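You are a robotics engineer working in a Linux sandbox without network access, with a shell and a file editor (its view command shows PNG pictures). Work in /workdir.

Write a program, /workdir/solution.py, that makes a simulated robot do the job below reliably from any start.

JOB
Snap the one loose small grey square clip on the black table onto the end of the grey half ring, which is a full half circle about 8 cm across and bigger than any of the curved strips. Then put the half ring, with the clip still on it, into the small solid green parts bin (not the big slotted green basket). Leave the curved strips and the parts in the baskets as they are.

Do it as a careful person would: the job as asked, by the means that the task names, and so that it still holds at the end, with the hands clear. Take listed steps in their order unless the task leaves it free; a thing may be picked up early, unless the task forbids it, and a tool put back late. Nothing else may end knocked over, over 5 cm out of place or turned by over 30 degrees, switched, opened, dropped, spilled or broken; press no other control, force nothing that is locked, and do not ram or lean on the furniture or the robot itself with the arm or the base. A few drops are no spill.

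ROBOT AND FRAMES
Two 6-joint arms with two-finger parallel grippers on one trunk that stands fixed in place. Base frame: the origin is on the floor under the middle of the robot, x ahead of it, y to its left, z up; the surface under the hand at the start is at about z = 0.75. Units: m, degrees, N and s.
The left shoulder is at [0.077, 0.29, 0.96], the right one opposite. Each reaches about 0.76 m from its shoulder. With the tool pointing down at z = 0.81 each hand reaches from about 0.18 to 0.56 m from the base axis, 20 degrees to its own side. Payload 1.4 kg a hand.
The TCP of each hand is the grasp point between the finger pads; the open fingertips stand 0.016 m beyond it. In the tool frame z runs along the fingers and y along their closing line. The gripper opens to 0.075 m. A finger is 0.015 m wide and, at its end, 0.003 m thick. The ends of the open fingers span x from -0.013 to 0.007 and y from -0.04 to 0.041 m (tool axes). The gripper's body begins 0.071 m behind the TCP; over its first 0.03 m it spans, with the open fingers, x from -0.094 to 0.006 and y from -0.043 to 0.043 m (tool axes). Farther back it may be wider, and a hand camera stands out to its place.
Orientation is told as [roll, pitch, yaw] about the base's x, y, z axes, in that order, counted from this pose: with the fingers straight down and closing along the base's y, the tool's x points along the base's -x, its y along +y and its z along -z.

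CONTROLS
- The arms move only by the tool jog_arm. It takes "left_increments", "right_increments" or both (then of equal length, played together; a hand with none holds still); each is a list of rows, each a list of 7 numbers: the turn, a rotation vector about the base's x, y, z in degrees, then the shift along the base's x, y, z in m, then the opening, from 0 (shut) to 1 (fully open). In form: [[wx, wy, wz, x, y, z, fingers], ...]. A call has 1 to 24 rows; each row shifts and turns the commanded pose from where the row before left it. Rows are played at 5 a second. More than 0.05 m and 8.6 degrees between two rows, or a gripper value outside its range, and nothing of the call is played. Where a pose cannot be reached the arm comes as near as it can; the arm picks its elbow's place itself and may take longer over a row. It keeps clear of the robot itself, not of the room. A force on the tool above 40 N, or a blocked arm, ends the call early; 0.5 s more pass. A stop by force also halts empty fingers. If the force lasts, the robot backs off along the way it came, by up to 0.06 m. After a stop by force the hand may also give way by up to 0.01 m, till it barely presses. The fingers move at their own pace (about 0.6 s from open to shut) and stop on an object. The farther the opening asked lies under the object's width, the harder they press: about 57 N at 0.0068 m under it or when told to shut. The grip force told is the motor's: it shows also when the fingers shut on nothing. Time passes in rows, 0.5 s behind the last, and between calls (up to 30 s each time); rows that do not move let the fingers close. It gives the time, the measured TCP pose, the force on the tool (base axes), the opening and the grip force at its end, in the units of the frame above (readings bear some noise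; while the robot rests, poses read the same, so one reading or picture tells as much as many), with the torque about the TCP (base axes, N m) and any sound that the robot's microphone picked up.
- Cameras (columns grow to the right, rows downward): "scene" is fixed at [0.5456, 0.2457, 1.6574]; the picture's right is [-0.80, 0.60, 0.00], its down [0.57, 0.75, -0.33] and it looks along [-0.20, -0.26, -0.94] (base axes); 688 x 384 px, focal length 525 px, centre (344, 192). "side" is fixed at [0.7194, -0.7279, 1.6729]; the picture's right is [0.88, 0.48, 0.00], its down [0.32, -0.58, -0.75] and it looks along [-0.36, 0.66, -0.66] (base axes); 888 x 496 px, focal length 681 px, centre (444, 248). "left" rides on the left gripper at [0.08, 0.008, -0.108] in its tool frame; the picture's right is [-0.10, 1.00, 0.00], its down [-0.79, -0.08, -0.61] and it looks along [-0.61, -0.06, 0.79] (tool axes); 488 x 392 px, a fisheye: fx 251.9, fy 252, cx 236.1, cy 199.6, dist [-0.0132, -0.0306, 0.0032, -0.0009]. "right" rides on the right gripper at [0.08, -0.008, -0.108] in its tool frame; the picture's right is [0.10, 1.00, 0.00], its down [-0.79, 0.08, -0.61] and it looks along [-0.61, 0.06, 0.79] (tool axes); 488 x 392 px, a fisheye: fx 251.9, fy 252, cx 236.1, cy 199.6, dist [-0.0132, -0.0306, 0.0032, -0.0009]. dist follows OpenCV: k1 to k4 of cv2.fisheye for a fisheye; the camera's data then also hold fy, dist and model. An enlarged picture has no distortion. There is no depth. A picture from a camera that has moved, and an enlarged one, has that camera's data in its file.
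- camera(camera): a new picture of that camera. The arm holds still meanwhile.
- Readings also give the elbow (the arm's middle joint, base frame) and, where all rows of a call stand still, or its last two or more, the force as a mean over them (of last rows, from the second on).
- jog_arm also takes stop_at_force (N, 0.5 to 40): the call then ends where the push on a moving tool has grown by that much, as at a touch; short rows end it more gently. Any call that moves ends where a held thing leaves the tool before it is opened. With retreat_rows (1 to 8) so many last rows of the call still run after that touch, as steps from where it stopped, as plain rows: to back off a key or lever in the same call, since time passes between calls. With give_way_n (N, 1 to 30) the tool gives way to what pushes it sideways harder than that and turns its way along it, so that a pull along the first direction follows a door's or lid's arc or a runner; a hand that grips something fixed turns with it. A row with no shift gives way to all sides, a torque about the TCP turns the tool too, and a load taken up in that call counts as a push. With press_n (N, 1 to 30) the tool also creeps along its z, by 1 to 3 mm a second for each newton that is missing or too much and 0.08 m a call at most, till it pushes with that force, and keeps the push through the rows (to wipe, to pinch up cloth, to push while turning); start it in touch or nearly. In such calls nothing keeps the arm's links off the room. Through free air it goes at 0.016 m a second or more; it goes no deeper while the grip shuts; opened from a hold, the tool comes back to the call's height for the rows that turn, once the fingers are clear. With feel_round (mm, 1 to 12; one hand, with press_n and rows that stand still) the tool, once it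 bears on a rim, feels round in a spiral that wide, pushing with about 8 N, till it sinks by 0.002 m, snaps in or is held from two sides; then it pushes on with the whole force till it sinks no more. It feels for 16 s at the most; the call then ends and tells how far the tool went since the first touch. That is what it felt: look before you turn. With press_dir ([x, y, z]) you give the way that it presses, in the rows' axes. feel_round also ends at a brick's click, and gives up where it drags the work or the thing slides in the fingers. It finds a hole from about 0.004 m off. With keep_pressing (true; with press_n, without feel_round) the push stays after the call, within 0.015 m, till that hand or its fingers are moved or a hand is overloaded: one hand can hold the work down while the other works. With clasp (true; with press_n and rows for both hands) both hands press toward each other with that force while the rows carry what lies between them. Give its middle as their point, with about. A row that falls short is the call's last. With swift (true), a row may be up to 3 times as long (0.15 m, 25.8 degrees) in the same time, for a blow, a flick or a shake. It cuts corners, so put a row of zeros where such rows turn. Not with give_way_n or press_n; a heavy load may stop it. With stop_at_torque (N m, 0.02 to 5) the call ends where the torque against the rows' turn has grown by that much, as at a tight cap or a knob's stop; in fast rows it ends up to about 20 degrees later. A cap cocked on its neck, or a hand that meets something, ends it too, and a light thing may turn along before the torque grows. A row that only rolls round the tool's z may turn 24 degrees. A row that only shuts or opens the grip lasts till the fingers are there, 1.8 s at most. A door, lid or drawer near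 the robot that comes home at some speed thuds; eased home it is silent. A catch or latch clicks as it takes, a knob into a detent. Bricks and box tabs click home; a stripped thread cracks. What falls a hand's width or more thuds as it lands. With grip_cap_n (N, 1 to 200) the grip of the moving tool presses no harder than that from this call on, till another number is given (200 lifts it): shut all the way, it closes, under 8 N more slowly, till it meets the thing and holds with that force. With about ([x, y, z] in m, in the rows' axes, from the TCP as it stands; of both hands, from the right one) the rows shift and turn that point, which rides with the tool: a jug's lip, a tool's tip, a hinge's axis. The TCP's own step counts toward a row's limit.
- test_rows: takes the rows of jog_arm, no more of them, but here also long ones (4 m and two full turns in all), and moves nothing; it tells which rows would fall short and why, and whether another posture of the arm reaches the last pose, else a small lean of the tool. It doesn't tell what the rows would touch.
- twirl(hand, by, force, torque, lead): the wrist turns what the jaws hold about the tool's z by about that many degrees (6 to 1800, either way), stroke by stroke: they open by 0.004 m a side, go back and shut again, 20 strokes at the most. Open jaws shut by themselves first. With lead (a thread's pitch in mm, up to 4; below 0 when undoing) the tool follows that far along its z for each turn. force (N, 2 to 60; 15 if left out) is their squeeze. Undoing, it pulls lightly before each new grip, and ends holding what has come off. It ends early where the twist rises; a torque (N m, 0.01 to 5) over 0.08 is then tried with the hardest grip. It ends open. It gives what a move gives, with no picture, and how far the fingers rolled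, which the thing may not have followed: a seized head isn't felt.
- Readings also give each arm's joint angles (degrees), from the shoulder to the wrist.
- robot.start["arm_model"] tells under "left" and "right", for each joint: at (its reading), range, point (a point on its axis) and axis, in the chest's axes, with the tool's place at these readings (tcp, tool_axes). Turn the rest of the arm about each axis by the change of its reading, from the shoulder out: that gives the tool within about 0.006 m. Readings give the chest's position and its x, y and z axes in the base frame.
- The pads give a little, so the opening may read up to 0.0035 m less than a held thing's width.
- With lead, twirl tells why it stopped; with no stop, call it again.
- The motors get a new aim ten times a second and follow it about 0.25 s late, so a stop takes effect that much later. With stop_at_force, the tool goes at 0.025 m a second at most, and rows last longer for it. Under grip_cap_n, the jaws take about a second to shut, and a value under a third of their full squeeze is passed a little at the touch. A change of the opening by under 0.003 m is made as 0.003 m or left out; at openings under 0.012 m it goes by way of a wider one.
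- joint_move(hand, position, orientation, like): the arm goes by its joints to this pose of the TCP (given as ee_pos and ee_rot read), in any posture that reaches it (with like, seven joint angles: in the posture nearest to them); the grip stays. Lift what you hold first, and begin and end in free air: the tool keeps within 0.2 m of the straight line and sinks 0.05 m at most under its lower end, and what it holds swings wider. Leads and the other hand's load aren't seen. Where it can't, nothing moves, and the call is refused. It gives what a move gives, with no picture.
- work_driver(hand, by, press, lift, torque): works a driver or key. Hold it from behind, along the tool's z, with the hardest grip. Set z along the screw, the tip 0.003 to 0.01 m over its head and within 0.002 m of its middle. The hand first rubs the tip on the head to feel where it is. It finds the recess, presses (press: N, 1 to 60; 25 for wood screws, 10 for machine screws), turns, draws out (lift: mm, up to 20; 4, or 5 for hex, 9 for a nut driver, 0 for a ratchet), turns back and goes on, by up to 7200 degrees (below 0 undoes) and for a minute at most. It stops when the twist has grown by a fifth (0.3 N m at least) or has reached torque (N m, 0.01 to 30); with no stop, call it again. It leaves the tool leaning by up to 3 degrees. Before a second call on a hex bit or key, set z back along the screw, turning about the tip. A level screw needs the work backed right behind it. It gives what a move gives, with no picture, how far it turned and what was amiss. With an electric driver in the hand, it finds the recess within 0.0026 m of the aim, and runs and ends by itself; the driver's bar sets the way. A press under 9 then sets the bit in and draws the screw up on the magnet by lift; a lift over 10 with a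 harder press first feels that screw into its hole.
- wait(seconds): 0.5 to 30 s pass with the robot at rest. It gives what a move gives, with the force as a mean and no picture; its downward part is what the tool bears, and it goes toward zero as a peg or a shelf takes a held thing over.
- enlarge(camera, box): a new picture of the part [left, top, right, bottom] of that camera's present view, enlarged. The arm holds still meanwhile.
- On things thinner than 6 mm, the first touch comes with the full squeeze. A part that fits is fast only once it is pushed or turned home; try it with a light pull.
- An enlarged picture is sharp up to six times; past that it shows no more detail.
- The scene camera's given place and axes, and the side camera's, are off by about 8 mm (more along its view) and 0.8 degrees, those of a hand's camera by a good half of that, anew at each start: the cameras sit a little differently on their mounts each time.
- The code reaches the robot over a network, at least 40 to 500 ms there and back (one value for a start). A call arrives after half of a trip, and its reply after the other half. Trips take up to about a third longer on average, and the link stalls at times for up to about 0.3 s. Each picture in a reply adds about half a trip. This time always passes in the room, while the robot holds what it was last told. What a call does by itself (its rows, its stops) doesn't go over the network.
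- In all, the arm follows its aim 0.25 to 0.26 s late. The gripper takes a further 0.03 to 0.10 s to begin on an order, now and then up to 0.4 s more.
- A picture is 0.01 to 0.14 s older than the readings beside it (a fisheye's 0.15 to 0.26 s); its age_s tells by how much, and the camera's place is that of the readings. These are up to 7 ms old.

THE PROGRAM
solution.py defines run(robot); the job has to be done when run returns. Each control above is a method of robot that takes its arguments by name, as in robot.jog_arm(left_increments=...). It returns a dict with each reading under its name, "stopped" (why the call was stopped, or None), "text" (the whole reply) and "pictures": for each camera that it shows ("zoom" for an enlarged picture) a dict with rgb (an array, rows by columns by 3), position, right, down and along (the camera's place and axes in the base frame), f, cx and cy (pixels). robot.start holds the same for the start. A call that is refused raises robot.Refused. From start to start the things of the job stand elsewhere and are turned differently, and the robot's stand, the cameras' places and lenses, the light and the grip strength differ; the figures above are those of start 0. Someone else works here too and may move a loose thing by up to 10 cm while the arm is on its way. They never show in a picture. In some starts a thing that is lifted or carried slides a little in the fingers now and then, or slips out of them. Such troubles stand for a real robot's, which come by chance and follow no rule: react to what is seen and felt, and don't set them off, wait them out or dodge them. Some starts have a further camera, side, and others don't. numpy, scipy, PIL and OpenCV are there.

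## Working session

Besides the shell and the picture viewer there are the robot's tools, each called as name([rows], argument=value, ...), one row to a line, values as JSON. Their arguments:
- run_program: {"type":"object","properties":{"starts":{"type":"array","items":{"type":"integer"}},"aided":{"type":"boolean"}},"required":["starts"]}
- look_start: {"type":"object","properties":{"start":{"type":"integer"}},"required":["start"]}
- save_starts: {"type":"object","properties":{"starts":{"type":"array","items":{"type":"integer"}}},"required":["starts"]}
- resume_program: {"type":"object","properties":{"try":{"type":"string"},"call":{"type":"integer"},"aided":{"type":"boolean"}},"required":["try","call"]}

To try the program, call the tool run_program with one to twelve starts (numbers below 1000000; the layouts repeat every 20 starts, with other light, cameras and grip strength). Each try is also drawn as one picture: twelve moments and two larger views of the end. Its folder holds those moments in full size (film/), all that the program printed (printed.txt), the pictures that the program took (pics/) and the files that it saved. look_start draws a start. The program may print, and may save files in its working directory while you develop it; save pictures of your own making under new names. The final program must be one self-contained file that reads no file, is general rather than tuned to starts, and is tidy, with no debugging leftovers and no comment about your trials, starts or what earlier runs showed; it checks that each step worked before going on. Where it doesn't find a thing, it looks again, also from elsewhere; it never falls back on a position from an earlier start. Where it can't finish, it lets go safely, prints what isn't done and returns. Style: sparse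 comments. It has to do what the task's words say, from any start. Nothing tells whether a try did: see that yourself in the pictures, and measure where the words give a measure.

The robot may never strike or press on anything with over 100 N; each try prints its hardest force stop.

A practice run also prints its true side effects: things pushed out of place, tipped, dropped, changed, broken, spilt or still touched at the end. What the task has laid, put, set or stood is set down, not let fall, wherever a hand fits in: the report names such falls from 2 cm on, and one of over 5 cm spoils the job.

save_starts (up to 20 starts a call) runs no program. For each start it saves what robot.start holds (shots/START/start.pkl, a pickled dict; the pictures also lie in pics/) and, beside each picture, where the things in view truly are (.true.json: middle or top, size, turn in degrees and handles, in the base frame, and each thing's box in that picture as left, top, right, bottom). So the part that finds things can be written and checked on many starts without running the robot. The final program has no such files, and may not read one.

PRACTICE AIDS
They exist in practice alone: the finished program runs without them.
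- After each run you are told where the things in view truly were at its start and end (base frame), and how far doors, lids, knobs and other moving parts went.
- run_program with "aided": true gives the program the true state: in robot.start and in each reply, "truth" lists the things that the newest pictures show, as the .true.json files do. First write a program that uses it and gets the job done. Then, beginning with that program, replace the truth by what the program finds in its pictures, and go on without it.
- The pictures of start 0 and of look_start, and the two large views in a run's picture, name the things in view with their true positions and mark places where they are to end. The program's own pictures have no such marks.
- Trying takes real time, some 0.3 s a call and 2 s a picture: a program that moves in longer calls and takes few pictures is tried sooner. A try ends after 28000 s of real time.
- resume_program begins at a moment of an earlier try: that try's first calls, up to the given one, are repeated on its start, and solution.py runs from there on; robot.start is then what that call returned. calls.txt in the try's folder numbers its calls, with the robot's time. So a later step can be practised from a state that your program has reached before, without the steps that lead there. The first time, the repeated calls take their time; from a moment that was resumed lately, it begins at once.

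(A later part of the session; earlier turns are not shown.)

```bash
cd /workdir; cat dev/p1_geom.py dev/p2_fit.py
```

```text
"""Snap the grey clip onto the half ring and lay the two in the small green bin."""
import contextlib
import itertools
import re

import cv2
import numpy as np
from scipy.spatial.transform import Rotation

MM = 1e-3
TABLE = 0.75
EX, EY, EZ = np.eye(3)
DOWN = np.diag([-1.0, 1.0, -1.0])
RNG = np.random.default_rng(0)


class Trouble(Exception):
    """A step did not work out."""


class Lost(Trouble):
    """Only beginning anew can help."""


# ---------------------------------------------------------------- geometry

def rot(w):
    return cv2.Rodrigues(np.asarray(w, float))[0]


def turn(axis, degrees):
    return rot(np.asarray(axis) * np.radians(degrees))


def rotvec(R):
    return Rotation.from_matrix(R).as_rotvec()


def frame(R=np.eye(3), p=(0, 0, 0)):
    T = np.eye(4)
    T[:3, :3], T[:3, 3] = R, p
    return T


def shift(p):
    return frame(p=p)


def inv(T):
    return frame(T[:3, :3].T, -T[:3, :3].T @ T[:3, 3])


def apply(T, P):
    return np.asarray(P) @ T[:3, :3].T + T[:3, 3]


def step(d):
    return frame(rot(d[3:]), d[:3])


def gap(A, B):
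    """Shift and turn from frame A to frame B, in A's axes."""
    D = inv(A) @ B
    return np.r_[D[:3, 3], rotvec(D[:3, :3])]


def difference(A, B):
    """Shift and turn from frame A to frame B, in the axes that both are given in."""
    return np.r_[(B - A)[:3, 3], rotvec(B[:3, :3] @ A[:3, :3].T)]


def axes(*columns):
    u, _, v = np.linalg.svd(np.stack(columns, 1).astype(float))
    return u @ v


def mirrored(T, side):
    M = np.diag([1, side, 1, 1])
    return M @ T @ M


def norm(v):
    return float(np.linalg.norm(v))


# ---------------------------------------------------------------- shapes

class Shape:
    """Points P on a thing's edges, their directions D, and boxes that fill the thing."""

    def __init__(self, boxes, P=None, D=None):
        self.boxes, self.P, self.D = boxes, P, D
        self.into = np.array([inv(T) for T, _ in boxes]).reshape(-1, 4, 4)
        self.half = np.array([h for _, h in boxes]).reshape(-1, 1, 3)

    def local(self, P):
        return P @ self.into[:, :3, :3].transpose(0, 2, 1) + self.into[:, None, :3, 3]

    def contains(self, P):
        return (np.abs(self.local(P)) < self.half).all(2).any(0)

    def crossings(self, A, B):
        """Where the lines from A to B enter each box's three slabs, and where they leave the box."""
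        a = self.local(A)
        d = self.local(B) - a
        d[np.abs(d) < 1e-12] = 1e-12
        t1, t2 = (1e-5 - self.half - a) / d, (self.half - 1e-5 - a) / d
        return np.minimum(t1, t2), np.maximum(t1, t2).min(2)

    def hides(self, P, eye):
        enter, leave = self.crossings(P, eye[None])
        return ((enter.max(2) < leave) & (leave > 1e-4)).any(0)

    def faces(self, P, eye):
        """The kind of face that the eye sees toward each point: by its axis, near or far; -1 for none."""
        enter, leave = self.crossings(eye[None], P)
        depth = np.where(enter.max(2) < leave, enter.max(2), 9)
        rays = np.arange(len(P))
        depth, axis = depth.min(0), enter.argmax(2)[depth.argmin(0), rays]
        far = (eye + (P - eye) * depth[:, None])[rays, axis] * eye[axis] < 0
        return np.where(depth < 9, 2 * axis + far, -1)


def box(*spans):
    b = np.array(spans) * MM
    return shift(b.mean(1)), np.abs(b[:, 1] - b[:, 0]) / 2


def along(a, b, n):
    a, b = np.asarray(a, float), np.asarray(b, float)
    t = (np.arange(n)[:, None] + 0.5) / n
    return a + t * (b - a), np.tile((b - a) / norm(b - a), (n, 1))


def stacked(lines):
    return np.vstack([p for p, _ in lines]), np.vstack([d for _, d in lines])


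def clip_shape():
    """x points out of the mouth, z toward the slatted plate; the other face is open at the mouth."""
    wide, plate, deep = (-4.6, 4.6), (0.93, 1.67), (-1.67, 1.67)
    boxes = [box((-2.24, 2.8), wide, (-1.67, -0.93)), box((-6.18, -5.4), wide, deep),
             box((-6.18, 6.18), (-1.23, 1.23), plate)]
    for s in (1, -1):
        boxes += [box((-6.95, 6.95), (s * 5.77, s * 7.15), (-2.22, 2.22)),
                  box((-6.35, 6.35), (s * 3.81, s * 4.6), deep),
                  box((-6.18, 6.18), (s * 2.13, s * 4.6), plate),
                  box((s * 4.89, s * 6.18), wide, plate)]
        boxes += [box((e * 5.39, e * 6.65), (s * 4.6, s * 7.15), deep) for e in (1, -1)]
    lines = []
    for (T, h), k, u, v in itertools.product(boxes, range(3), (1, -1), (1, -1)):
        ends = [T[:3, 3] + np.roll([e, u, v], k) * h for e in (-1, 1)]
        lines.append(along(*ends, max(1, int(2 * h[k] / 4e-4))))
    P, D = stacked(lines)
    shape = Shape(boxes)
    filled = sum(shape.contains(P + 3e-5 * (u * np.roll(D, 1, 1) + v * np.roll(D, 2, 1))).astype(int)
                 for u in (1, -1) for v in (1, -1))
    _, first = np.unique(np.round(np.c_[P, D] / 2e-4), axis=0, return_index=True)
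    keep = first[filled[first] % 2 == 1]
    shape.P, shape.D = P[keep], D[keep]
    return shape


STRAIGHT, RADIUS, HALF_WIDTH, HALF_THICK = 12.7 * MM, 33.3 * MM, 3.5 * MM, 0.71 * MM
LENGTH = STRAIGHT + np.pi * RADIUS


def ring_line(s):
    """Place, tangent and outward normal at s from the tip; x runs along the straight end, the arc bends to -z."""
    a = np.maximum(np.asarray(s) - STRAIGHT, 0) / RADIUS
    place = np.stack([np.minimum(s, STRAIGHT) + RADIUS * np.sin(a), 0 * a, RADIUS * (np.cos(a) - 1)], -1)
    return place, np.stack([np.cos(a), 0 * a, -np.sin(a)], -1), np.stack([np.sin(a), 0 * a, np.cos(a)], -1)


def ring_shape():
    knots = ring_line(np.r_[0, np.linspace(STRAIGHT, LENGTH, 21)])[0]
    boxes = []
    for a, b in zip(knots, knots[1:]):
        d = (b - a) / norm(b - a)
        boxes.append((frame(axes(d, EY, np.cross(d, EY)), (a + b) / 2),
                      np.array([norm(b - a) / 2, HALF_WIDTH, HALF_THICK - 1.2e-4])))
    C, D, N = ring_line(np.r_[np.linspace(4e-4, 0.025, 45), np.linspace(0.026, LENGTH - 5e-4, 80)])
    lines = [(C + u * HALF_WIDTH * EY + v * HALF_THICK * N, D) for u in (1, -1) for v in (1, -1)]
    for end, u in itertools.product((0.0, LENGTH), (1, -1)):
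        c, _, n = ring_line(end)
        w, t = HALF_WIDTH * EY, HALF_THICK * n
        lines += [along(c + u * t - 0.9 * w, c + u * t + 0.9 * w, 14), along(c + u * w - 0.7 * t, c + u * w + 0.7 * t, 4)]
    return Shape(boxes, *stacked(lines))


def bin_shape():
    """The origin is under the middle, y runs along the bin, and its lowered end is at -y."""
    boxes = [box((-53, 53), (80, 82), (0, 73)), box((-52, 52), (-82, -80), (0, 37)),
             box((-45, 45), (72, 81), (52, 62)), box((-50, 50), (-80, 80), (-1, 0))]
    edges = [((-47, 83, 75), (47, 83, 75)), ((-43, -83, 39), (43, -83, 39))]
    for s in (1, -1):
        boxes.append(box((s * 49, s * 50), (-81, 81), (0, 72)))
        edges += [((s * 53, -77, 75), (s * 53, 77, 75)), ((s * 43, -83, 39), (s * 43, -83, 75)),
                  ((s * 48, -73, 2), (s * 48, 73, 2)), ((-42, s * 79, 2), (42, s * 79, 2))]
    return Shape(boxes, *stacked([along(a, b, 36) for a, b in np.array(edges) * MM]))


def finger_shape(opening):
    """The fingers' outline as their own hand's camera sees it, in the tool frame."""
    outline = [((6.5, 0, 15), (6.22, 0.05, 3), 16), ((6.5, 0.1, 15), (6.5, 1, 15), 4),
               ((6.5, 1.2, 15.8), (6.5, 2.2, 15.85), 4), ((5.93, 3.47, 13.5), (6.18, 7.71, -11), 30),
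               ((6.18, 7.71, -11), (6.67, 11.39, -21), 16)]
    return Shape([], *stacked([along(*((np.array([a, b]) * MM + EY * opening / 2) * [1, s, 1]), n)
                               for a, b, n in outline for s in (1, -1)]))


def hand_points(opening):
    """Points on the fingers, the gripper's body and its camera, in the tool frame."""
    levels = [(16, -8, 3), (0, -14, 7), (-11, -22, 9), (-30, -37, 17), (-52, -55, 26), (-71, -94, 43)]
    P = [(x, s * (y + (z > -70) * opening / 2 / MM), z)
         for z, back, y in levels for x in (back, back / 2, 7) for s in (1, 0, -1)]
    return np.array(P + [(105, 25, -90), (105, -25, -90)]) * MM


def behind_fingers(P, eye, opening):
    """Which points a hand's fingers cover from the eye, all in that hand's tool frame."""
    d = eye - P
    d /= np.linalg.norm(d, axis=1, keepdims=True)
    P = P + d * np.maximum(-(P * d).sum(1, keepdims=True) - 0.02, 0)
    x, y, z = np.moveaxis(P[:, None] + d[:, None] * np.geomspace(4e-4, 0.07, 26)[:, None], 2, 0)
    y = np.abs(y) - opening / 2
    thick = np.interp(-z, [-0.016, 0.011, 0.06], [0.0036, 0.0083, 0.028])
    return ((z < 0.0158) & (x < 0.0075) & (x > -0.0075 - 0.7 * (0.016 - z)) & (y > -2e-4) & (y < thick)).any(1)


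CLIP, RING, BIN = clip_shape(), ring_shape(), bin_shape()
SEATED = shift([5.2 * MM, 0, 0])
JOINED = Shape(RING.boxes + [(SEATED @ T, half) for T, half in CLIP.boxes],
               np.vstack([RING.P, apply(SEATED, CLIP.P[::3])]), np.vstack([RING.D, CLIP.D[::3]]))


# ---------------------------------------------------------------- fitting shapes to pictures

class View:
    """An undistorted picture and the camera's frame in whatever frame the fit is made."""

    def __init__(self, picture, T=None):
        self.rgb, self.f = picture['rgb'], picture['f']
        self.centre = np.array([picture['cx'], picture['cy']])
        self.T = camera_frame(picture) if T is None else T
        self.smooth = cv2.GaussianBlur(self.rgb.astype(np.float32), (0, 0), 0.8)
        self.maps = {}

    def pixels(self, P):
        return self.centre + self.f * P[..., :2] / P[..., 2:]

    def outline(self, shape, T, which):
        """Camera coordinates, pixels and edge normals of those of the points that lie in the picture."""
        T = inv(self.T) @ T
        P = apply(T, shape.P[which])
        uv = self.pixels(P)
        d = self.pixels(P + 1e-4 * shape.D[which] @ T[:3, :3].T) - uv
        size = np.linalg.norm(d, axis=1)
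        ok = (size > 2.5e-5 * self.f / P[:, 2]) & (uv > 3).all(1) & (uv < np.array(self.rgb.shape[1::-1]) - 4).all(1)
        return which[ok], P[ok], uv[ok], d[ok, ::-1] * [-1, 1] / size[ok, None]

    def seen(self, shape, T, covered=None):
        eye = self.T[:3, 3]
        which = np.flatnonzero(~shape.hides(shape.P, apply(inv(T), eye)))
        return which if covered is None else which[~covered(apply(T, shape.P[which]), eye)]

    def edges(self, uv, n, reach):
        """Offset along n to the likeliest edge within reach, and how clear that edge is."""
        if not len(uv):
            return np.zeros(0), np.zeros(0)
        k = np.arange(-reach - 1.5, reach + 1.6, 0.5)
        profile = 0
        for aside in (-1.2, 0, 1.2):
            q = (uv[:, None] + k[:, None] * n[:, None] + aside * n[:, None, ::-1] * [1, -1] - 0.5).astype(np.float32)
            profile = profile + cv2.remap(self.smooth, q, None, cv2.INTER_CUBIC, borderMode=cv2.BORDER_REPLICATE) / 3
        g = np.linalg.norm(profile[:, 2:] - profile[:, :-2], axis=2)
        k, a, b, c = k[2:-2], g[:, :-2], g[:, 1:-1], g[:, 2:]
        merit = np.where((b >= a) & (b > c), b / (b + 8), 0) * np.exp(-(k / reach) ** 2)
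        best = np.arange(len(uv)), merit.argmax(1)
        a, b, c = a[best], b[best], c[best]
        offset = k[best[1]] + 0.5 * np.clip(0.5 * (a - c) / np.minimum(a - 2 * b + c, -1e-6), -0.5, 0.5)
        return offset, np.where(merit[best] > 0, b ** 2 / (b ** 2 + 25), 0)

    def edge_maps(self, cell):
        """Edge strength in twelve directions, pooled over cells of that many pixels."""
        if cell not in self.maps:
            gx, gy = (cv2.Sobel(self.smooth, cv2.CV_32F, dx, 1 - dx) / 8 for dx in (1, 0))
            xx, xy, yy = (gx * gx).sum(2), (gx * gy).sum(2), (gy * gy).sum(2)
            whole, maps = xx + yy, []
            for a in np.arange(12) * np.pi / 12:
                c, s = np.float32(np.cos(a)), np.float32(np.sin(a))
                part = (c * c * xx + 2 * c * s * xy + s * s * yy) / (whole + 1e-3)
                strength = cv2.dilate(whole / (whole + 25) * part ** 4, np.ones((cell, cell)))
                maps.append(cv2.GaussianBlur(strength[cell // 2::cell, cell // 2::cell], (0, 0), 0.5))
            self.maps[cell] = np.array(maps)
        return self.maps[cell]

    def slide(self, shape, T, which, reach, cell):
        """Slide a pose across the view, up to reach metres, to where its outline matches best."""
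        _, P, uv, n = self.outline(shape, T, which)
        if len(P) < 8:
            return 0.0, T
        depth = P[:, 2].mean()
        r = int(reach * self.f / depth / cell) + 1
        maps = self.edge_maps(cell)
        bins = np.round(np.arctan2(n[:, 1], n[:, 0]) / np.pi * 12).astype(int) % 12
        total = np.zeros((2 * r + 1, 2 * r + 1), np.float32)
        for b, (u, v) in zip(bins, (uv // cell).astype(int)):
            u0, v0 = max(u - r, 0), max(v - r, 0)
            part = maps[b, v0:v + r + 1, u0:u + r + 1]
            total[v0 - v + r:v0 - v + r + part.shape[0], u0 - u + r:u0 - u + r + part.shape[1]] += part
        v, u = np.unravel_index(total.argmax(), total.shape)
        move = np.array([u - r, v - r, 0]) * cell * depth / self.f
        return total.max() / len(which), shift(self.T[:3, :3] @ move) @ T

    def measure(self, shape, T, which, reach):
        """Edge offsets, their weights, and the points and gradients (in the fit's frame) they belong to."""
        _, P, uv, n = self.outline(shape, T, which)
        g = self.f / P[:, 2:] * np.c_[n, -(n * P[:, :2]).sum(1) / P[:, 2]]
        return (*self.edges(uv, n, reach), apply(self.T, P), g @ self.T[:3, :3].T)


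def camera_frame(picture):
    return frame(axes(picture['right'], picture['down'], picture['along']), picture['position'])


def jacobian(T, P, g):
    g = g @ T[:3, :3]
    return np.c_[g, np.cross(apply(inv(T), P), g)]


def solve(J, offset, weight, reach, damping):
    d = np.zeros(J.shape[1])
    for _ in range(4):
        w = weight / (1 + ((offset - J @ d) / (0.25 * reach)) ** 2)
        d = np.linalg.solve(J.T @ (J * w[:, None]) + np.diag(damping), J.T @ (w * offset))
    return d, weight * np.exp(-(offset - J @ d) ** 2)


FREE = [2e5] * 3 + [2e2] * 3


def refine(view, shape, T, which, reaches):
    for reach in reaches:
        offset, weight, P, g = view.measure(shape, T, which, reach)
        d, good = solve(jacobian(T, P, g), offset, weight, reach, FREE)
        T = T @ step(d)
    return good.sum() / max(len(good), 0.6 * len(which), 0.3 * len(shape.P)), T


def top(found, n):
    return sorted(found, key=lambda item: -item[0])[:n]


def best(found):
    return top(found, 1)[0]


def locate(view, shape, guesses, reach, degrees, depth, covered=None, tries=60):
    """Best pose near the guesses, and the share of its outline that the picture confirms."""
    def jitter(T, scale):
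        middle = apply(T, shape.P.mean(0))
        ray = middle - view.T[:3, 3]
        d = np.r_[ray / norm(ray) * RNG.uniform(-depth, depth), np.radians(RNG.uniform(-1, 1, 3) * degrees)]
        return shift(middle) @ step(d * scale) @ shift(-middle) @ T

    near = 8 * norm(guesses[0][:3, 3] - view.T[:3, 3]) / view.f
    results, final = [], []
    for guess in guesses:
        which = view.seen(shape, guess, covered)
        few = RNG.permutation(which)[:140]
        found = [view.slide(shape, jitter(guess, k > 0), few, reach, 4) for k in range(tries)]
        found = [view.slide(shape, jitter(T, 0.4 * (k > 0)), few, near, 2)
                 for _, T in top(found, 5) for k in range(max(1, tries // 6))]
        results.append(best([refine(view, shape, T, which, (5, 4, 3, 2)) for _, T in top(found, 6)]))
    for _, T in top(results, 4):
        which = view.seen(shape, T, covered)
        score, T = refine(view, shape, T, which, (3, 2, 2))
        for _ in range(min(8, tries // 4)):
            start = view.slide(shape, jitter(T, 0.3), RNG.permutation(which)[:140], near, 2)[1]
            score, T = best([(score, T), refine(view, shape, start, which, (6, 4, 3, 2, 2))])
        final.append(refine(view, shape, T, view.seen(shape, T, covered), (2, 2)))
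    dbg_fit(view, shape, best(final), covered, [round(s, 2) for s, _ in final])  # dbg
    return best(final)


def shortlist(view, shape, guesses, reach, covered):
    few = RNG.permutation(view.seen(shape, guesses[0], covered))[:200]
    return [T for _, T in top([view.slide(shape, T, few, reach, 2) for T in guesses], 5)]


def contrast(view, middle, one, other):
    """How much better (up to 1) one shape and pose than another explains the shades where the two differ."""
    u, v = np.mgrid[-1:1:90j, -1:1:90j] * 0.0115
    P = apply(inv(view.T), middle) + np.stack([u, v, 0 * u], -1)
    shades = cv2.remap(view.smooth, (view.pixels(P) - 0.5).astype(np.float32), None, cv2.INTER_LINEAR).reshape(-1, 3)
    P = apply(view.T, P.reshape(-1, 3))
    kinds = [shape.faces(apply(inv(T), P), apply(inv(T), view.T[:3, 3])) for shape, T in (one, other)]
    differ, errors = kinds[0] != kinds[1], []
    for kind in kinds:
        typical = np.array([np.median(shades[kind == k], 0) if k in kind else np.zeros(3) for k in range(-1, 6)])
        errors.append(np.linalg.norm(shades - typical[kind + 1], axis=1)[differ].sum())
    return (errors[1] - errors[0]) / (sum(errors) + 2000)


# ---------------------------------------------------------------- spotting things on the table

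def from_above(view, image, middle, height, cell, n):
    """A picture as seen from straight above on a level plane: rows run along y, columns along x."""
    x, y = np.meshgrid(*[(np.arange(2 * n + 1) - n) * cell + m for m in middle])
    P = apply(inv(view.T), np.stack([x, y, np.full_like(x, TABLE + height)], -1))
    uv = np.where(P[..., 2:] > 0.01, view.pixels(P) - 0.5, -9).astype(np.float32)
    return cv2.remap(image, uv, None, cv2.INTER_LINEAR)


def peaks(layers, cell, count, apart):
    """Best places (from the maps' middle) and headings of a pattern: layers of a map, points and a weight."""
    n = len(layers[0][0]) // 2
    r = int(max(np.linalg.norm(P, axis=1).max() for _, P, _ in layers) / cell) + 2
    scores = []
    for heading in range(0, 360, 10):
        total = 0
        for image, P, weight in layers:
            kernel = np.zeros((2 * r + 1, 2 * r + 1), np.float32)
            u, v = np.round(P @ turn(EZ, heading)[:2, :2].T / cell).astype(int).T + r
            np.add.at(kernel, (v, u), weight / len(P))
            total = total + cv2.filter2D(image, -1, kernel, borderType=cv2.BORDER_CONSTANT)
        scores.append(total)
    headings, scores = np.argmax(scores, 0) * 10, np.max(scores, 0)
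    found = []
    for _ in range(count):
        v, u = np.unravel_index(scores.argmax(), scores.shape)
        found.append((scores[v, u], np.array([u - n, v - n]) * cell, headings[v, u]))
        cv2.circle(scores, (int(u), int(v)), int(apart / cell), -9, -1)
    return found


def paleness(view, middle, n, size):
    """Top view, a cell to the millimetre, of what is under size cells wide and paler or greyer than its ground."""
    low, high = view.smooth.min(2), view.smooth.max(2)
    whole = np.dstack([low, high - low, np.ones_like(low)])
    low, colour, inside = np.moveaxis(from_above(view, whole, middle, 0.004, MM, n), 2, 0)
    disc = cv2.getStructuringElement(cv2.MORPH_ELLIPSE, (size, size))
    paler = cv2.morphologyEx(np.where(inside > 0.99, low, 255), cv2.MORPH_TOPHAT, disc)
    greyer = cv2.morphologyEx(colour, cv2.MORPH_BLACKHAT, disc) * (low > 90) * (colour < 45)
    return (np.clip(np.maximum(paler, greyer) / 70, 0, 1) * (inside > 0.99)).astype(np.float32)


def rectangle(x, y, hole=(0, 0)):
    P = np.mgrid[-x:x + 0.1:2, -y:y + 0.1:2].reshape(2, -1).T
    return P[(np.abs(P) >= hole).any(1)] * MM


def spot_clip(view, middle, n):
    pale = paleness(view, middle, n, 25)
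    found = peaks([(pale, rectangle(6, 6), 1), (pale, rectangle(18, 18, (12, 12)), -2.5)], MM, 3, 0.02)
    return [(score, [frame(turn(EZ, heading), [*(middle + xy), TABLE + 0.0022])]) for score, xy, heading in found]


def spot_ring(view, middle, n):
    pale = paleness(view, middle, n, 13)
    arc = np.linspace(-1.7, 1.7, 40)
    arc = np.c_[np.cos(arc), np.sin(arc)]
    layers = [(cv2.dilate(pale, np.ones((5, 5))), arc * RADIUS, 1),
              (pale, np.vstack([arc * (RADIUS + 0.011), arc * (RADIUS - 0.011)]), -1.5)]
    lying = frame(turn(EZ, -10) @ turn(EX, -90)) @ shift([-STRAIGHT, 0, RADIUS])
    return [(score, [frame(turn(EZ, heading), [*(middle + xy), TABLE + HALF_WIDTH]) @ mirrored(lying, s)
                     for s in (1, -1)]) for score, xy, heading in peaks(layers, MM, 2, 0.03)]


def colours(view):
    """Masks of the bin's dull green, the basket's vivid green and the counter's dark blue."""
    r, g, b = np.moveaxis(view.smooth, 2, 0)
    vivid = (g > 2.2 * r + 25) & (g > 1.8 * b + 10)
    masks = (g > 1.06 * r + 3) & (g > 1.15 * b + 3) & ~vivid, vivid, (b > 1.3 * r + 3) & (b > 1.18 * g + 2) & (g < 130)
    return np.array(masks, np.float32)


def spot_bin(view, middle, n):
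    floor, rim = (from_above(view, colours(view)[0], middle, height, 3 * MM, n // 3) for height in (0.002, 0.075))
    layers = [(floor, rectangle(46, 76), 0.5), (rim, rectangle(52, 80), 0.7), (rim, rectangle(66, 96, (56, 86)), -0.5)]
    return [(score, [frame(turn(EZ, heading), [*(middle + xy), TABLE])])
            for score, xy, heading in peaks(layers, 3 * MM, 2, 0.08)]


def bin_filled(view, T, covered):
    """The share of green within the bin's rim, less that just beyond it."""
    green, eye, shares = colours(view)[0], view.T[:3, 3], []
    within, beyond = rectangle(50, 80)[::7], rectangle(62, 92, (61, 91))
    for xy, low, inner in ((within, within[:, 1] < -0.048, True),
                           (beyond, (beyond[:, 1] < -0.09) & (np.abs(beyond[:, 0]) < 0.037), False)):
        P = np.c_[xy, np.where(low, 0.04, 0.075) + (-0.003 if inner else 0.004)]
        P = apply(T, P[(BIN.faces(P, apply(inv(T), eye)) >= 0) == inner])
        u, v = view.pixels(apply(inv(view.T), P[~covered(P, eye)])).astype(int).T
        ok = (u >= 0) & (v >= 0) & (u < green.shape[1]) & (v < green.shape[0])
        shares.append(green[v[ok], u[ok]].sum() / max(ok.sum(), 1))
    return shares[0] - shares[1]


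def spot_posts(view, middle):
    """Upright posts (x, y, top) that stand in for the tall things beside the work: the basket and the counter."""
    posts = []
    for mask, height in zip(colours(view)[1:], (0.115, 0.065)):
        seen = from_above(view, cv2.medianBlur(mask, 5), middle, 0, 0.005, 36) > 0.5
        v, u = np.nonzero(cv2.morphologyEx(np.uint8(seen), cv2.MORPH_OPEN, np.ones((2, 2))))
        posts.append(np.c_[middle + (np.c_[u, v] - 36) * 0.005, np.full(len(u), TABLE + height)])
    return np.vstack(posts)
```

```bash
cd /workdir; cat dev/p3_arm.py dev/p4_pair.py
```

```text
# ---------------------------------------------------------------- the arms

JOINTS = [0, 1, 3, 4, 5, 6]
STIFFNESS = np.array([80, 80, 80, 10, 10, 10.0])
WIDEST = 0.075
FINGERTIP = 0.016
CLEAR = TABLE + 0.1


class Cell:
    """The robot's calls, its latest readings, and whether the clip was last heard to snap on or to pop off."""

    def __init__(self, robot):
        self.robot, self.now = robot, dict(robot.start)
        self.lenses = dict(robot.start['pictures'])
        self.snapped = False
        self.call('wait', seconds=0.5)
        self.arms = {side: Arm(self, side) for side in (1, -1)}

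    def call(self, name, **arguments):
        try:
            reply = getattr(self.robot, name)(**arguments)
        except self.robot.Refused as refusal:
            raise Trouble(f'{name} was refused: {refusal}')
        self.now.update(reply)
        for sound in re.findall(r'snap|pop', ' '.join(re.findall(r'heard.*', reply['text']))):
            self.snapped = sound == 'snap'
        dbg_call(name, arguments, reply)  # dbg
        return reply

    def play(self, rows):
        """Play rows of (shift, turn in radians; base axes) for one arm or both. Tells why they stopped."""
        dbg_clearance(self, rows)  # dbg
        stopped = None
        for i in range(0, max(map(len, rows.values())), 24):
            stopped = self.call('jog_arm', **{
                f'{arm.name}_increments': [[*map(float, np.degrees(m[3:])), *map(float, m[:3]), float(arm.grip)]
                                           for m in moves[i:i + 24]] for arm, moves in rows.items()})['stopped']
            if stopped:
                break
        for arm in self.arms.values():
            # The pads give, so a thin part may still be there when the fingers read shut.
            if arm.part and arm.opening < arm.part.widths[0] and not arm.part.inspect():
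                name = arm.part.name
                arm.part_with()
                raise Trouble(f'the {name} slipped out of the fingers')
        return stopped

    def zoom(self, camera, P, margin=0.0):
        """An enlarged picture that shows the points P, given in that camera's frame."""
        lens = self.lenses[camera]
        r = np.maximum(np.linalg.norm(P[:, :2], axis=1), 1e-9)
        angle = np.arctan2(r, P[:, 2])
        bent = angle * np.polyval(np.r_[lens['dist'][::-1], 1], np.minimum(angle, 1.3) ** 2)
        uv = P[:, :2] * (bent / r)[:, None] * lens['f'] + [lens['cx'], lens['cy']]
        size = np.array(lens['rgb'].shape[1::-1])
        uv = np.clip(uv, 0, size)
        half = np.ptp(uv, axis=0).max() / 2 + margin * lens['f'] / norm(P.mean(0))
        half = min(max(half, size.max() / 12), size.min() / 2)
        middle = np.clip((uv.min(0) + uv.max(0)) / 2, half, size - half)
        corners = np.r_[np.floor(middle - half + 1e-6), np.floor(middle + half)]
        return self.call('enlarge', camera=camera, box=[int(c) for c in corners])['pictures']['zoom']


class Arm:
    """One arm; side is 1 for the left. If it holds a part, holds is that part's pose in the tool frame."""

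    def __init__(self, cell, side):
        self.cell, self.side, self.name = cell, side, 'left' if side > 0 else 'right'
        model, chest = cell.robot.start['arm_model'][self.name], np.array(cell.now['chest position'])
        self.rest, self.limits = np.radians(model['at'])[JOINTS], np.radians(model['range'])[JOINTS]
        self.points, self.axes = np.array(model['point'])[JOINTS] + chest, np.array(model['axis'])[JOINTS]
        self.home = frame(axes(*model['tool_axes']), model['tcp'] + chest)
        self.mount = inv(self.pose) @ camera_frame(cell.lenses[self.name])
        self.grip = min(1.0, self.opening / WIDEST)
        self.part, self.holds, self.sureness = None, None, 0.5

    def read(self, name):
        return self.cell.now[f'{self.name}_{name}']

    @property
    def pose(self):
        return frame(Rotation.from_euler('xyz', self.read('ee_rot'), degrees=True).as_matrix() @ DOWN,
                     self.read('ee_pos'))

    @property
    def opening(self):
        return self.read('opening')

    @property
    def joints(self):
        return np.radians(self.read('joint angles'))[JOINTS]

    def forward(self, q):
        T, points, directions = np.eye(4), [], []
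        for point, axis, angle in zip(self.points, self.axes, q - self.rest):
            points.append(apply(T, point))
            directions.append(T[:3, :3] @ axis)
            R = rot(axis * angle)
            T = T @ frame(R, point - R @ point)
        T = T @ self.home
        return T, np.c_[np.cross(directions, T[:3, 3] - points), directions].T

    def inverse(self, T):
        """Joint angles for a tool pose and their least distance from a limit, in degrees (below 0: out of reach)."""
        weights = np.array([1, 1, 1, 0.2, 0.2, 0.2])
        for roll in (0, -100, 100):
            q = np.radians([25, 25, 100, 40, 90, roll])
            for _ in range(30):
                here, J = self.forward(q)
                e = np.r_[T[:3, 3] - here[:3, 3], rotvec(T[:3, :3] @ here[:3, :3].T)] * weights
                J = J * weights[:, None]
                d = np.linalg.solve(J.T @ J + 1e-5 * np.eye(6), J.T @ e)
                q = q + d * min(1, 0.4 / max(np.abs(d).max(), 1e-9))
                if norm(e) < 1e-4:
                    q = (q + np.pi) % (2 * np.pi) - np.pi
                    margin = np.degrees(min((q - self.limits[:, 0]).min(), (self.limits[:, 1] - q).min()))
                    if margin > -65:
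                        return q, margin
                    break
        return q, -180.0

    def margin(self, T, *heights):
        least = 180
        for height in heights or (0,):
            least = min(least, self.inverse(shift(EZ * height) @ T)[1]) if least > 0 else least
        return least

    def extent(self, T):
        """Points of the hand and of what it holds, were the tool at that pose."""
        held = [apply(self.holds, self.part.shape.P[::8])] if self.part else []
        return apply(T, np.vstack([hand_points(self.opening), *held]))

    def raised(self, T, level):
        """The pose, raised as far as it must be to keep all of the hand and its part above a level."""
        return shift(EZ * max(level - self.extent(T)[:, 2].min(), 0)) @ T

    def outward(self, p, degrees):
        """The turn that makes fingers at p point away from the shoulder by that much."""
        across = np.cross(p - self.points[0], EZ)
        return turn(across / norm(across), degrees)

    def leaned(self, T):
        """The pose, leaning as far as it must to be within reach."""
        poses = [frame(self.outward(T[:3, 3], lean) @ T[:3, :3], T[:3, 3]) for lean in range(0, 46, 5)]
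        return next((pose for pose in poses if self.margin(pose) > 3), T)

    def play(self, moves):
        stopped = self.cell.play({self: moves})
        if stopped:
            raise Trouble(f'the {self.name} arm was stopped: {stopped}')

    def jog(self, p=(0, 0, 0), w=(0, 0, 0), pace=0.02, rest=0):
        n = int(max(norm(p) / pace, np.degrees(norm(w)) / 6)) + 1
        self.play([np.r_[p, w] / n] * n + [np.zeros(6)] * rest)

    def miss(self, T):
        return difference(self.pose, T)

    def move(self, T, pace=0.02):
        """Go straight to a pose near by."""
        self.jog(*np.split(self.miss(T), 2), pace)

    def swing(self, T):
        """Go to a pose by turning all joints evenly."""
        q0, (q1, margin) = self.joints, self.inverse(T)
        if margin < -8:
            raise Trouble(f'a pose is out of the {self.name} arm\'s reach')
        q1 = np.clip(q1, *self.limits.T)
        way = [self.forward(q0 + (q1 - q0) * t)[0] for t in np.linspace(0, 1, 21)]
        steps = np.abs([difference(a, b) for a, b in zip(way, way[1:])])
        n = int(20 * np.linalg.norm(steps / ([0.03] * 3 + [0.13] * 3), axis=1).max()) + 1
        lowest = min(self.extent(pose)[:, 2].min() for pose in (way[0], way[-1]))
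        way = [self.raised(self.forward(q0 + (q1 - q0) * t)[0], lowest) for t in np.linspace(0, 1, n + 1)]
        self.play([difference(a, b) for a, b in zip(way, way[1:])])

    def rise(self):
        if self.extent(self.pose)[:, 2].min() < CLEAR - 0.01:
            self.move(self.leaned(self.raised(self.pose, CLEAR + 0.005)))

    def back_off(self):
        self.jog(-0.08 * self.pose[:3, 2], pace=0.012)

    def travel(self, T):
        """Go to a pose by way of a height that clears what stands on the table."""
        miss = self.miss(T)
        if norm(miss[:2]) > 0.04 or norm(miss[3:]) > 0.4:
            self.rise()
            self.swing(self.leaned(self.raised(T, CLEAR)))
        self.settle(T, 4 * MM, 2)

    def settle(self, T, within=1.2 * MM, times=4):
        for _ in range(times):
            miss = self.miss(T)
            if norm(miss[:3]) < within and norm(miss[3:]) < 12 * within:
                break
            self.move(T)

    def touch_down(self, height, spare):
        """Sink by about that much, and on by up to spare until what is below stops the hand."""
        levels = [self.pose[2, 3]]
        self.jog(-EZ * height, pace=0.004)
        for _ in range(6 + int(spare / 0.0025)):
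            levels.append(self.pose[2, 3])
            if levels[0] - levels[-1] > height + spare or len(levels) > 3 and levels[-3] - levels[-1] < 1.2 * MM:
                break
            self.jog(-EZ * 0.0025)
        dbg('touch', height / MM, (levels[0] - np.array(levels[1:])) / MM)  # dbg

    def set_grip(self, opening):
        self.grip = min(1.0, opening / WIDEST)
        self.jog(rest=4)

    def part_with(self):
        if self.part:
            self.part.forget(self, self.pose @ self.holds)
        self.part = self.holds = None

    def let_go(self, opening):
        self.part_with()
        self.set_grip(opening)

    def look(self, P, margin=0.0):
        """An enlarged view of points given in the tool frame; fits in it are in the tool frame too."""
        return View(self.cell.zoom(self.name, apply(inv(self.mount), P), margin), self.mount)

    def covers(self, P, eye):
        return behind_fingers(P, eye, self.opening)

    def calibrate(self):
        """Find where the camera really sits from the fingers' outline, unless that was seen well before."""
        if self.part or self.sureness > 0.72:
            return
        opening = self.grip * WIDEST
        self.set_grip(0.03)
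        fingers = finger_shape(self.opening)
        view = self.look(fingers.P, 0.008)
        ray, which = self.mount[:3, 3] / norm(self.mount[:3, 3]), np.arange(len(fingers.P))
        starts = [view.slide(fingers, frame(turn(ray, roll), ray * depth), which, 0.015, 2)[1]
                  for depth in np.linspace(-0.018, 0.018, 13) for roll in (-1.5, 0, 1.5)]
        score, T = best([refine(view, fingers, T, which, (5, 4, 3, 3, 2, 2, 2)) for T in starts])
        dbg('calibrate', self.name, score, dbg_pose(T))  # dbg
        if score > self.sureness and norm(rotvec(T[:3, :3])) < 0.05:
            self.mount, self.sureness = inv(T) @ self.mount, score
        self.set_grip(opening)

    def pressing(self, forces, point):
        """Rows that bend the soft joints just so that the hand bears these forces at a point, one by one."""
        q, J = self.joints, self.forward(self.joints)[1]
        lever = point - self.pose[:3, 3]
        way = [self.forward(q + J.T @ np.r_[force, np.cross(lever, force)] / STIFFNESS)[0] for force in forces]
        return [difference(a, b) for a, b in zip(way, way[1:])]


# ---------------------------------------------------------------- both parts in the hands

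WAIT = 9 * MM
PITCH = turn(EY, 2)
POOR = np.array([0.45, 0.55, 0.28, 0.45])


def aim(x):
    """The tip's way in: it rises from the clip's open side, between the walls, to the slatted plate."""
    return np.array([x, 0, 0.5 * (6.18 * MM - x) - 0.9 * MM])


class Pair:
    """Tracks the ring's tip in the clip's frame with both hand cameras."""

    def __init__(self, ring_arm, clip_arm):
        self.ring_arm, self.clip_arm, self.cell = ring_arm, clip_arm, ring_arm.cell
        self.fix, self.scores = np.eye(4), None

    def read(self):
        return inv(self.clip_arm.pose) @ self.ring_arm.pose

    @property
    def tip(self):
        return inv(self.clip_arm.holds) @ self.fix @ self.read() @ self.ring_arm.holds

    @property
    def clip_axes(self):
        return (self.clip_arm.pose @ self.clip_arm.holds)[:3, :3]

    def hand_for(self, tip):
        """The ring hand's pose that brings the tip there."""
        return self.clip_arm.pose @ inv(self.fix) @ self.clip_arm.holds @ tip @ inv(self.ring_arm.holds)

    def views(self, margin):
        A, B, X = self.clip_arm.holds, self.ring_arm.holds, self.tip
        strip = ring_line(np.linspace(0, LENGTH, 8))[0]
        views = (self.clip_arm.look(np.vstack([apply(A, CLIP.P), apply(A @ X, strip)]), margin),
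                 self.ring_arm.look(np.vstack([apply(B, RING.P), apply(B @ inv(X), CLIP.P)]), margin))
        dbg_dump(self, views)  # dbg
        return views

    def cover(self, clip, ring, other):
        """What covers a part in a view where clip and ring have these poses."""
        parts = [(self.clip_arm.covers, clip @ inv(self.clip_arm.holds)),
                 (self.ring_arm.covers, ring @ inv(self.ring_arm.holds)),
                 (other.hides, clip if other is CLIP else ring)]
        return lambda P, eye: np.any([f(apply(inv(T), P), apply(inv(T), eye)) for f, T in parts], 0)

    def sightings(self, views, A, X, B):
        return [(view, shape, T, view.seen(shape, T, self.cover(clip, ring, other)))
                for view, clip, ring in ((views[0], A, A @ X), (views[1], B @ inv(X), B))
                for shape, T, other in ((CLIP, clip, RING), (RING, ring, CLIP))]

    def refine(self, views, A, X, B, reaches):
        which = [s[3] for s in self.sightings(views, A, X, B)]
        for reach in reaches:
            found = [view.measure(shape, T, w, reach) for view, shape, T, w in
                     zip(np.repeat(views, 2), (CLIP, RING) * 2, (A, A @ X, B @ inv(X), B), which)]
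            links = [(A, None, None), (A, A @ X, None), (None, B, B), (None, None, B)]
            J = np.vstack([np.hstack([np.zeros((len(P), 6)) if T is None else jacobian(T, P, g) for T in link])
                           for link, (_, _, P, g) in zip(links, found)])
            ends = np.cumsum([len(f[0]) for f in found])
            J[ends[1]:ends[2], 6:12] *= -1
            d, good = solve(J, np.concatenate([f[0] for f in found]), np.concatenate([f[1] for f in found]),
                            reach, FREE * 3)
            A, X, B = A @ step(d[:6]), X @ step(d[6:12]), B @ step(d[12:])
        return np.array([g.sum() / max(len(g), 30) for g in np.split(good, ends[:-1])]), A, X, B

    def track(self, views, A, X, B, reach):
        found = [self.refine(views, A, X, B, (5, 4, 3, 2, 2))]
        rows, sums = 1e-3 * np.eye(3), np.zeros(3)
        for (view, shape, T, which), sign in zip(self.sightings(views, A, X, B)[1:3], (1, -1)):
            ring = A @ X if sign > 0 else B
            moved = view.slide(shape, T, which, reach, 2)[1]
            ray = apply(inv(ring), view.T[:3, 3])
            across = np.eye(3) - np.outer(ray, ray) / (ray @ ray)
            rows, sums = rows + across, sums + sign * across @ ring[:3, :3].T @ (moved - T)[:3, 3]
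        found.append(self.refine(views, A, X @ shift(np.linalg.solve(rows, sums)), B, (6, 5, 4, 3, 2, 2)))
        scores, A, X, B = self.refine(views, *max(found, key=lambda f: f[0].sum())[1:], (3, 2, 2))
        dbg_pair(self, views, scores, A, X, B)  # dbg
        return scores, A, X, B

    def follow(self):
        return self.track(self.views(0.005), self.clip_arm.holds, self.tip, self.ring_arm.holds, 0.004)

    def find(self):
        """A sighting from scratch, for when the arms' readings may be far off or a part has slid."""
        for arm in (self.clip_arm, self.ring_arm):
            arm.part.inspect()
        views = self.views(0.015)
        A, X, B = self.clip_arm.holds, self.tip, self.ring_arm.holds
        ring = locate(views[0], RING, [A @ X], 0.025, 9, 0.015, self.cover(A, A @ X, CLIP), 180)[1]
        return self.track(views, A, inv(A) @ ring, B, 0.008)

    def sight(self):
        """Bring the estimate up to date; tells if the pictures bear it out."""
        found = [] if self.scores is None else [self.follow()]
        if not found or (found[0][0] < np.maximum(0.8 * self.scores, POOR)).any():
            found.append(self.find())
        scores, A, X, B = max(found, key=lambda f: f[0].sum())
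        if (scores < POOR).any():
            return False
        self.scores, self.clip_arm.holds, self.ring_arm.holds = scores, A, B
        self.fix = A @ X @ inv(B) @ inv(self.read())
        return True

    def see(self):
        if not self.sight():
            raise Trouble('the ring\'s tip and the clip cannot be made out')
        return self.tip[:3, 3]

    def line_up(self):
        """Bring the tip in front of the mouth."""
        self.ring_arm.part.inspect()
        for place in ([0.032, 0, 0.008], [0.034, 0.004, 0.012], [0.04, -0.004, 0.004]):
            self.ring_arm.settle(self.hand_for(shift(place)))
            if self.sight():
                break
        else:
            raise Trouble('the ring cannot be made out in front of the clip')
        if not (self.ring_arm.part.well_held() and self.clip_arm.part.well_held()):
            raise Trouble('a part has slid too far in the fingers')
        for x in (0.022, 0.014):
            self.ring_arm.settle(self.hand_for(frame(PITCH, aim(x))))
            self.see()

    def stroke(self, change, w=np.zeros(3), length=0.02):
        """Draw back and come in again; long strokes repeat far better than small steps."""
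        arm, C = self.ring_arm, self.clip_axes
        forth = C @ (aim(0) - aim(length))
        back = np.r_[C @ change - forth - np.cross(C @ w, arm.pose[:3, :3] @ arm.holds[:3, 3]), C @ w]
        arm.play([back / 2] * 2 + [np.zeros(6)] + [np.r_[forth / 5, 0, 0, 0]] * 5)
        return self.see()

    def enter(self):
        """Put the tip into the mouth: aim with strokes that end short of it, then make a longer one."""
        aside, unspent, waits = -0.5 * MM * self.ring_arm.side * self.clip_arm.part.face, np.zeros(3), 0
        for _ in range(45):
            error = aim(WAIT) + EY * aside - self.tip[:3, 3]
            w = rotvec(PITCH @ self.tip[:3, :3].T)
            w *= norm(w) > 0.025
            slack = (1 + waits / 4) * np.array([2.0, 0.3, 0.8]) * MM
            if unspent.any():
                self.stroke(unspent)
                unspent = np.zeros(3)
            elif (np.abs(error) > slack).any() or norm(w) > 0.04:
                self.stroke(error * np.where(np.abs(error) > 2 * slack, 0.9, 0.6), 0.8 * w)
                waits += 1
            else:
                onward = aim(0.001) - aim(WAIT)
                x, y, z = self.stroke(onward + 0.5 * error) / MM
                dbg('attempt', x, y, z, 'error', error / MM, 'aside', aside / MM)  # dbg
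                if x < 5 and abs(y) < 0.7 and -1.5 < z < 1:
                    return
                change = np.clip(-0.5 * y * MM, -0.3 * MM, 0.3 * MM)
                aside, unspent, waits = aside + change, EY * change - onward, 0
        raise Trouble('the tip does not go into the clip')

    def slide_home(self):
        """Slide the tip in along the slatted plate; where it butts against the other plate, ease off and lift it."""
        arm, push = self.ring_arm, 2 * MM
        for _ in range(12):
            x, _, z = self.tip[:3, 3]
            if x < -2 * MM or self.cell.snapped:
                return
            if x > 6.5 * MM or push > 0.025:
                break
            C, outside = self.clip_axes, x > 2 * MM
            if outside and (z < -0.3 * MM or push > 9 * MM):
                ahead, lift = -max(push, 0), 2.5 * MM
            else:
                ahead, lift = np.clip(x + 4 * MM, 3 * MM, 6 * MM), 1.5 * MM * outside
            w = -0.7 * C @ rotvec(self.tip[:3, :3]) * (not outside)
            arm.jog(C @ [-ahead, 0, lift] - np.cross(w, arm.pose[:3, :3] @ arm.holds[:3, 3]), w, 0.003)
            push += ahead - max(x - self.see()[0], 0)
            dbg('slide', ahead / MM, lift / MM, 'push', push / MM)  # dbg
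        raise Trouble('the tip sticks in the clip')

    def press(self, forces):
        """Push the parts together along the channel with these forces in turn; below 0 pulls."""
        clip, ring = self.clip_arm.pose @ self.clip_arm.holds, self.ring_arm.pose @ self.ring_arm.holds
        along_ring = (ring @ inv(self.tip))[:3, 0]
        return self.cell.play({
            self.clip_arm: self.clip_arm.pressing(np.outer(forces, clip[:3, 0]), apply(clip, self.tip[:3, 3])),
            self.ring_arm: self.ring_arm.pressing(np.outer(forces, -along_ring), ring[:3, 3])})

    def snap(self):
        """Press harder each time until the catch is heard, then try it with a light pull."""
        self.slide_home()
        for peak in (16, 22, 28, 34, 39):
            rise_and_fall = [0, 2, 4, *np.linspace(6, peak, 6), *np.linspace(peak, 0, 7)[1:]]
            stopped = not self.cell.snapped and self.press(rise_and_fall)
            dbg('press', peak, self.cell.snapped)  # dbg
            if self.cell.snapped:
                self.press([0, -1.5, -3, -3, -3, -1.5, 0])
            if self.cell.snapped:
                return
            if stopped or self.see()[0] > MM:
                raise Trouble('the parts sprang apart')
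        raise Trouble('the catch does not take')

    def part(self):
        """Draw the tip out, which first only eases the soft joints, then take the hands apart."""
        for _ in range(8):
            if not (self.ring_arm.part and self.clip_arm.part) or self.tip[0, 3] > 0.03:
                break
            self.ring_arm.jog(0.02 * self.clip_axes[:, 0], pace=0.005)
        self.ring_arm.back_off()
        self.clip_arm.back_off()
```

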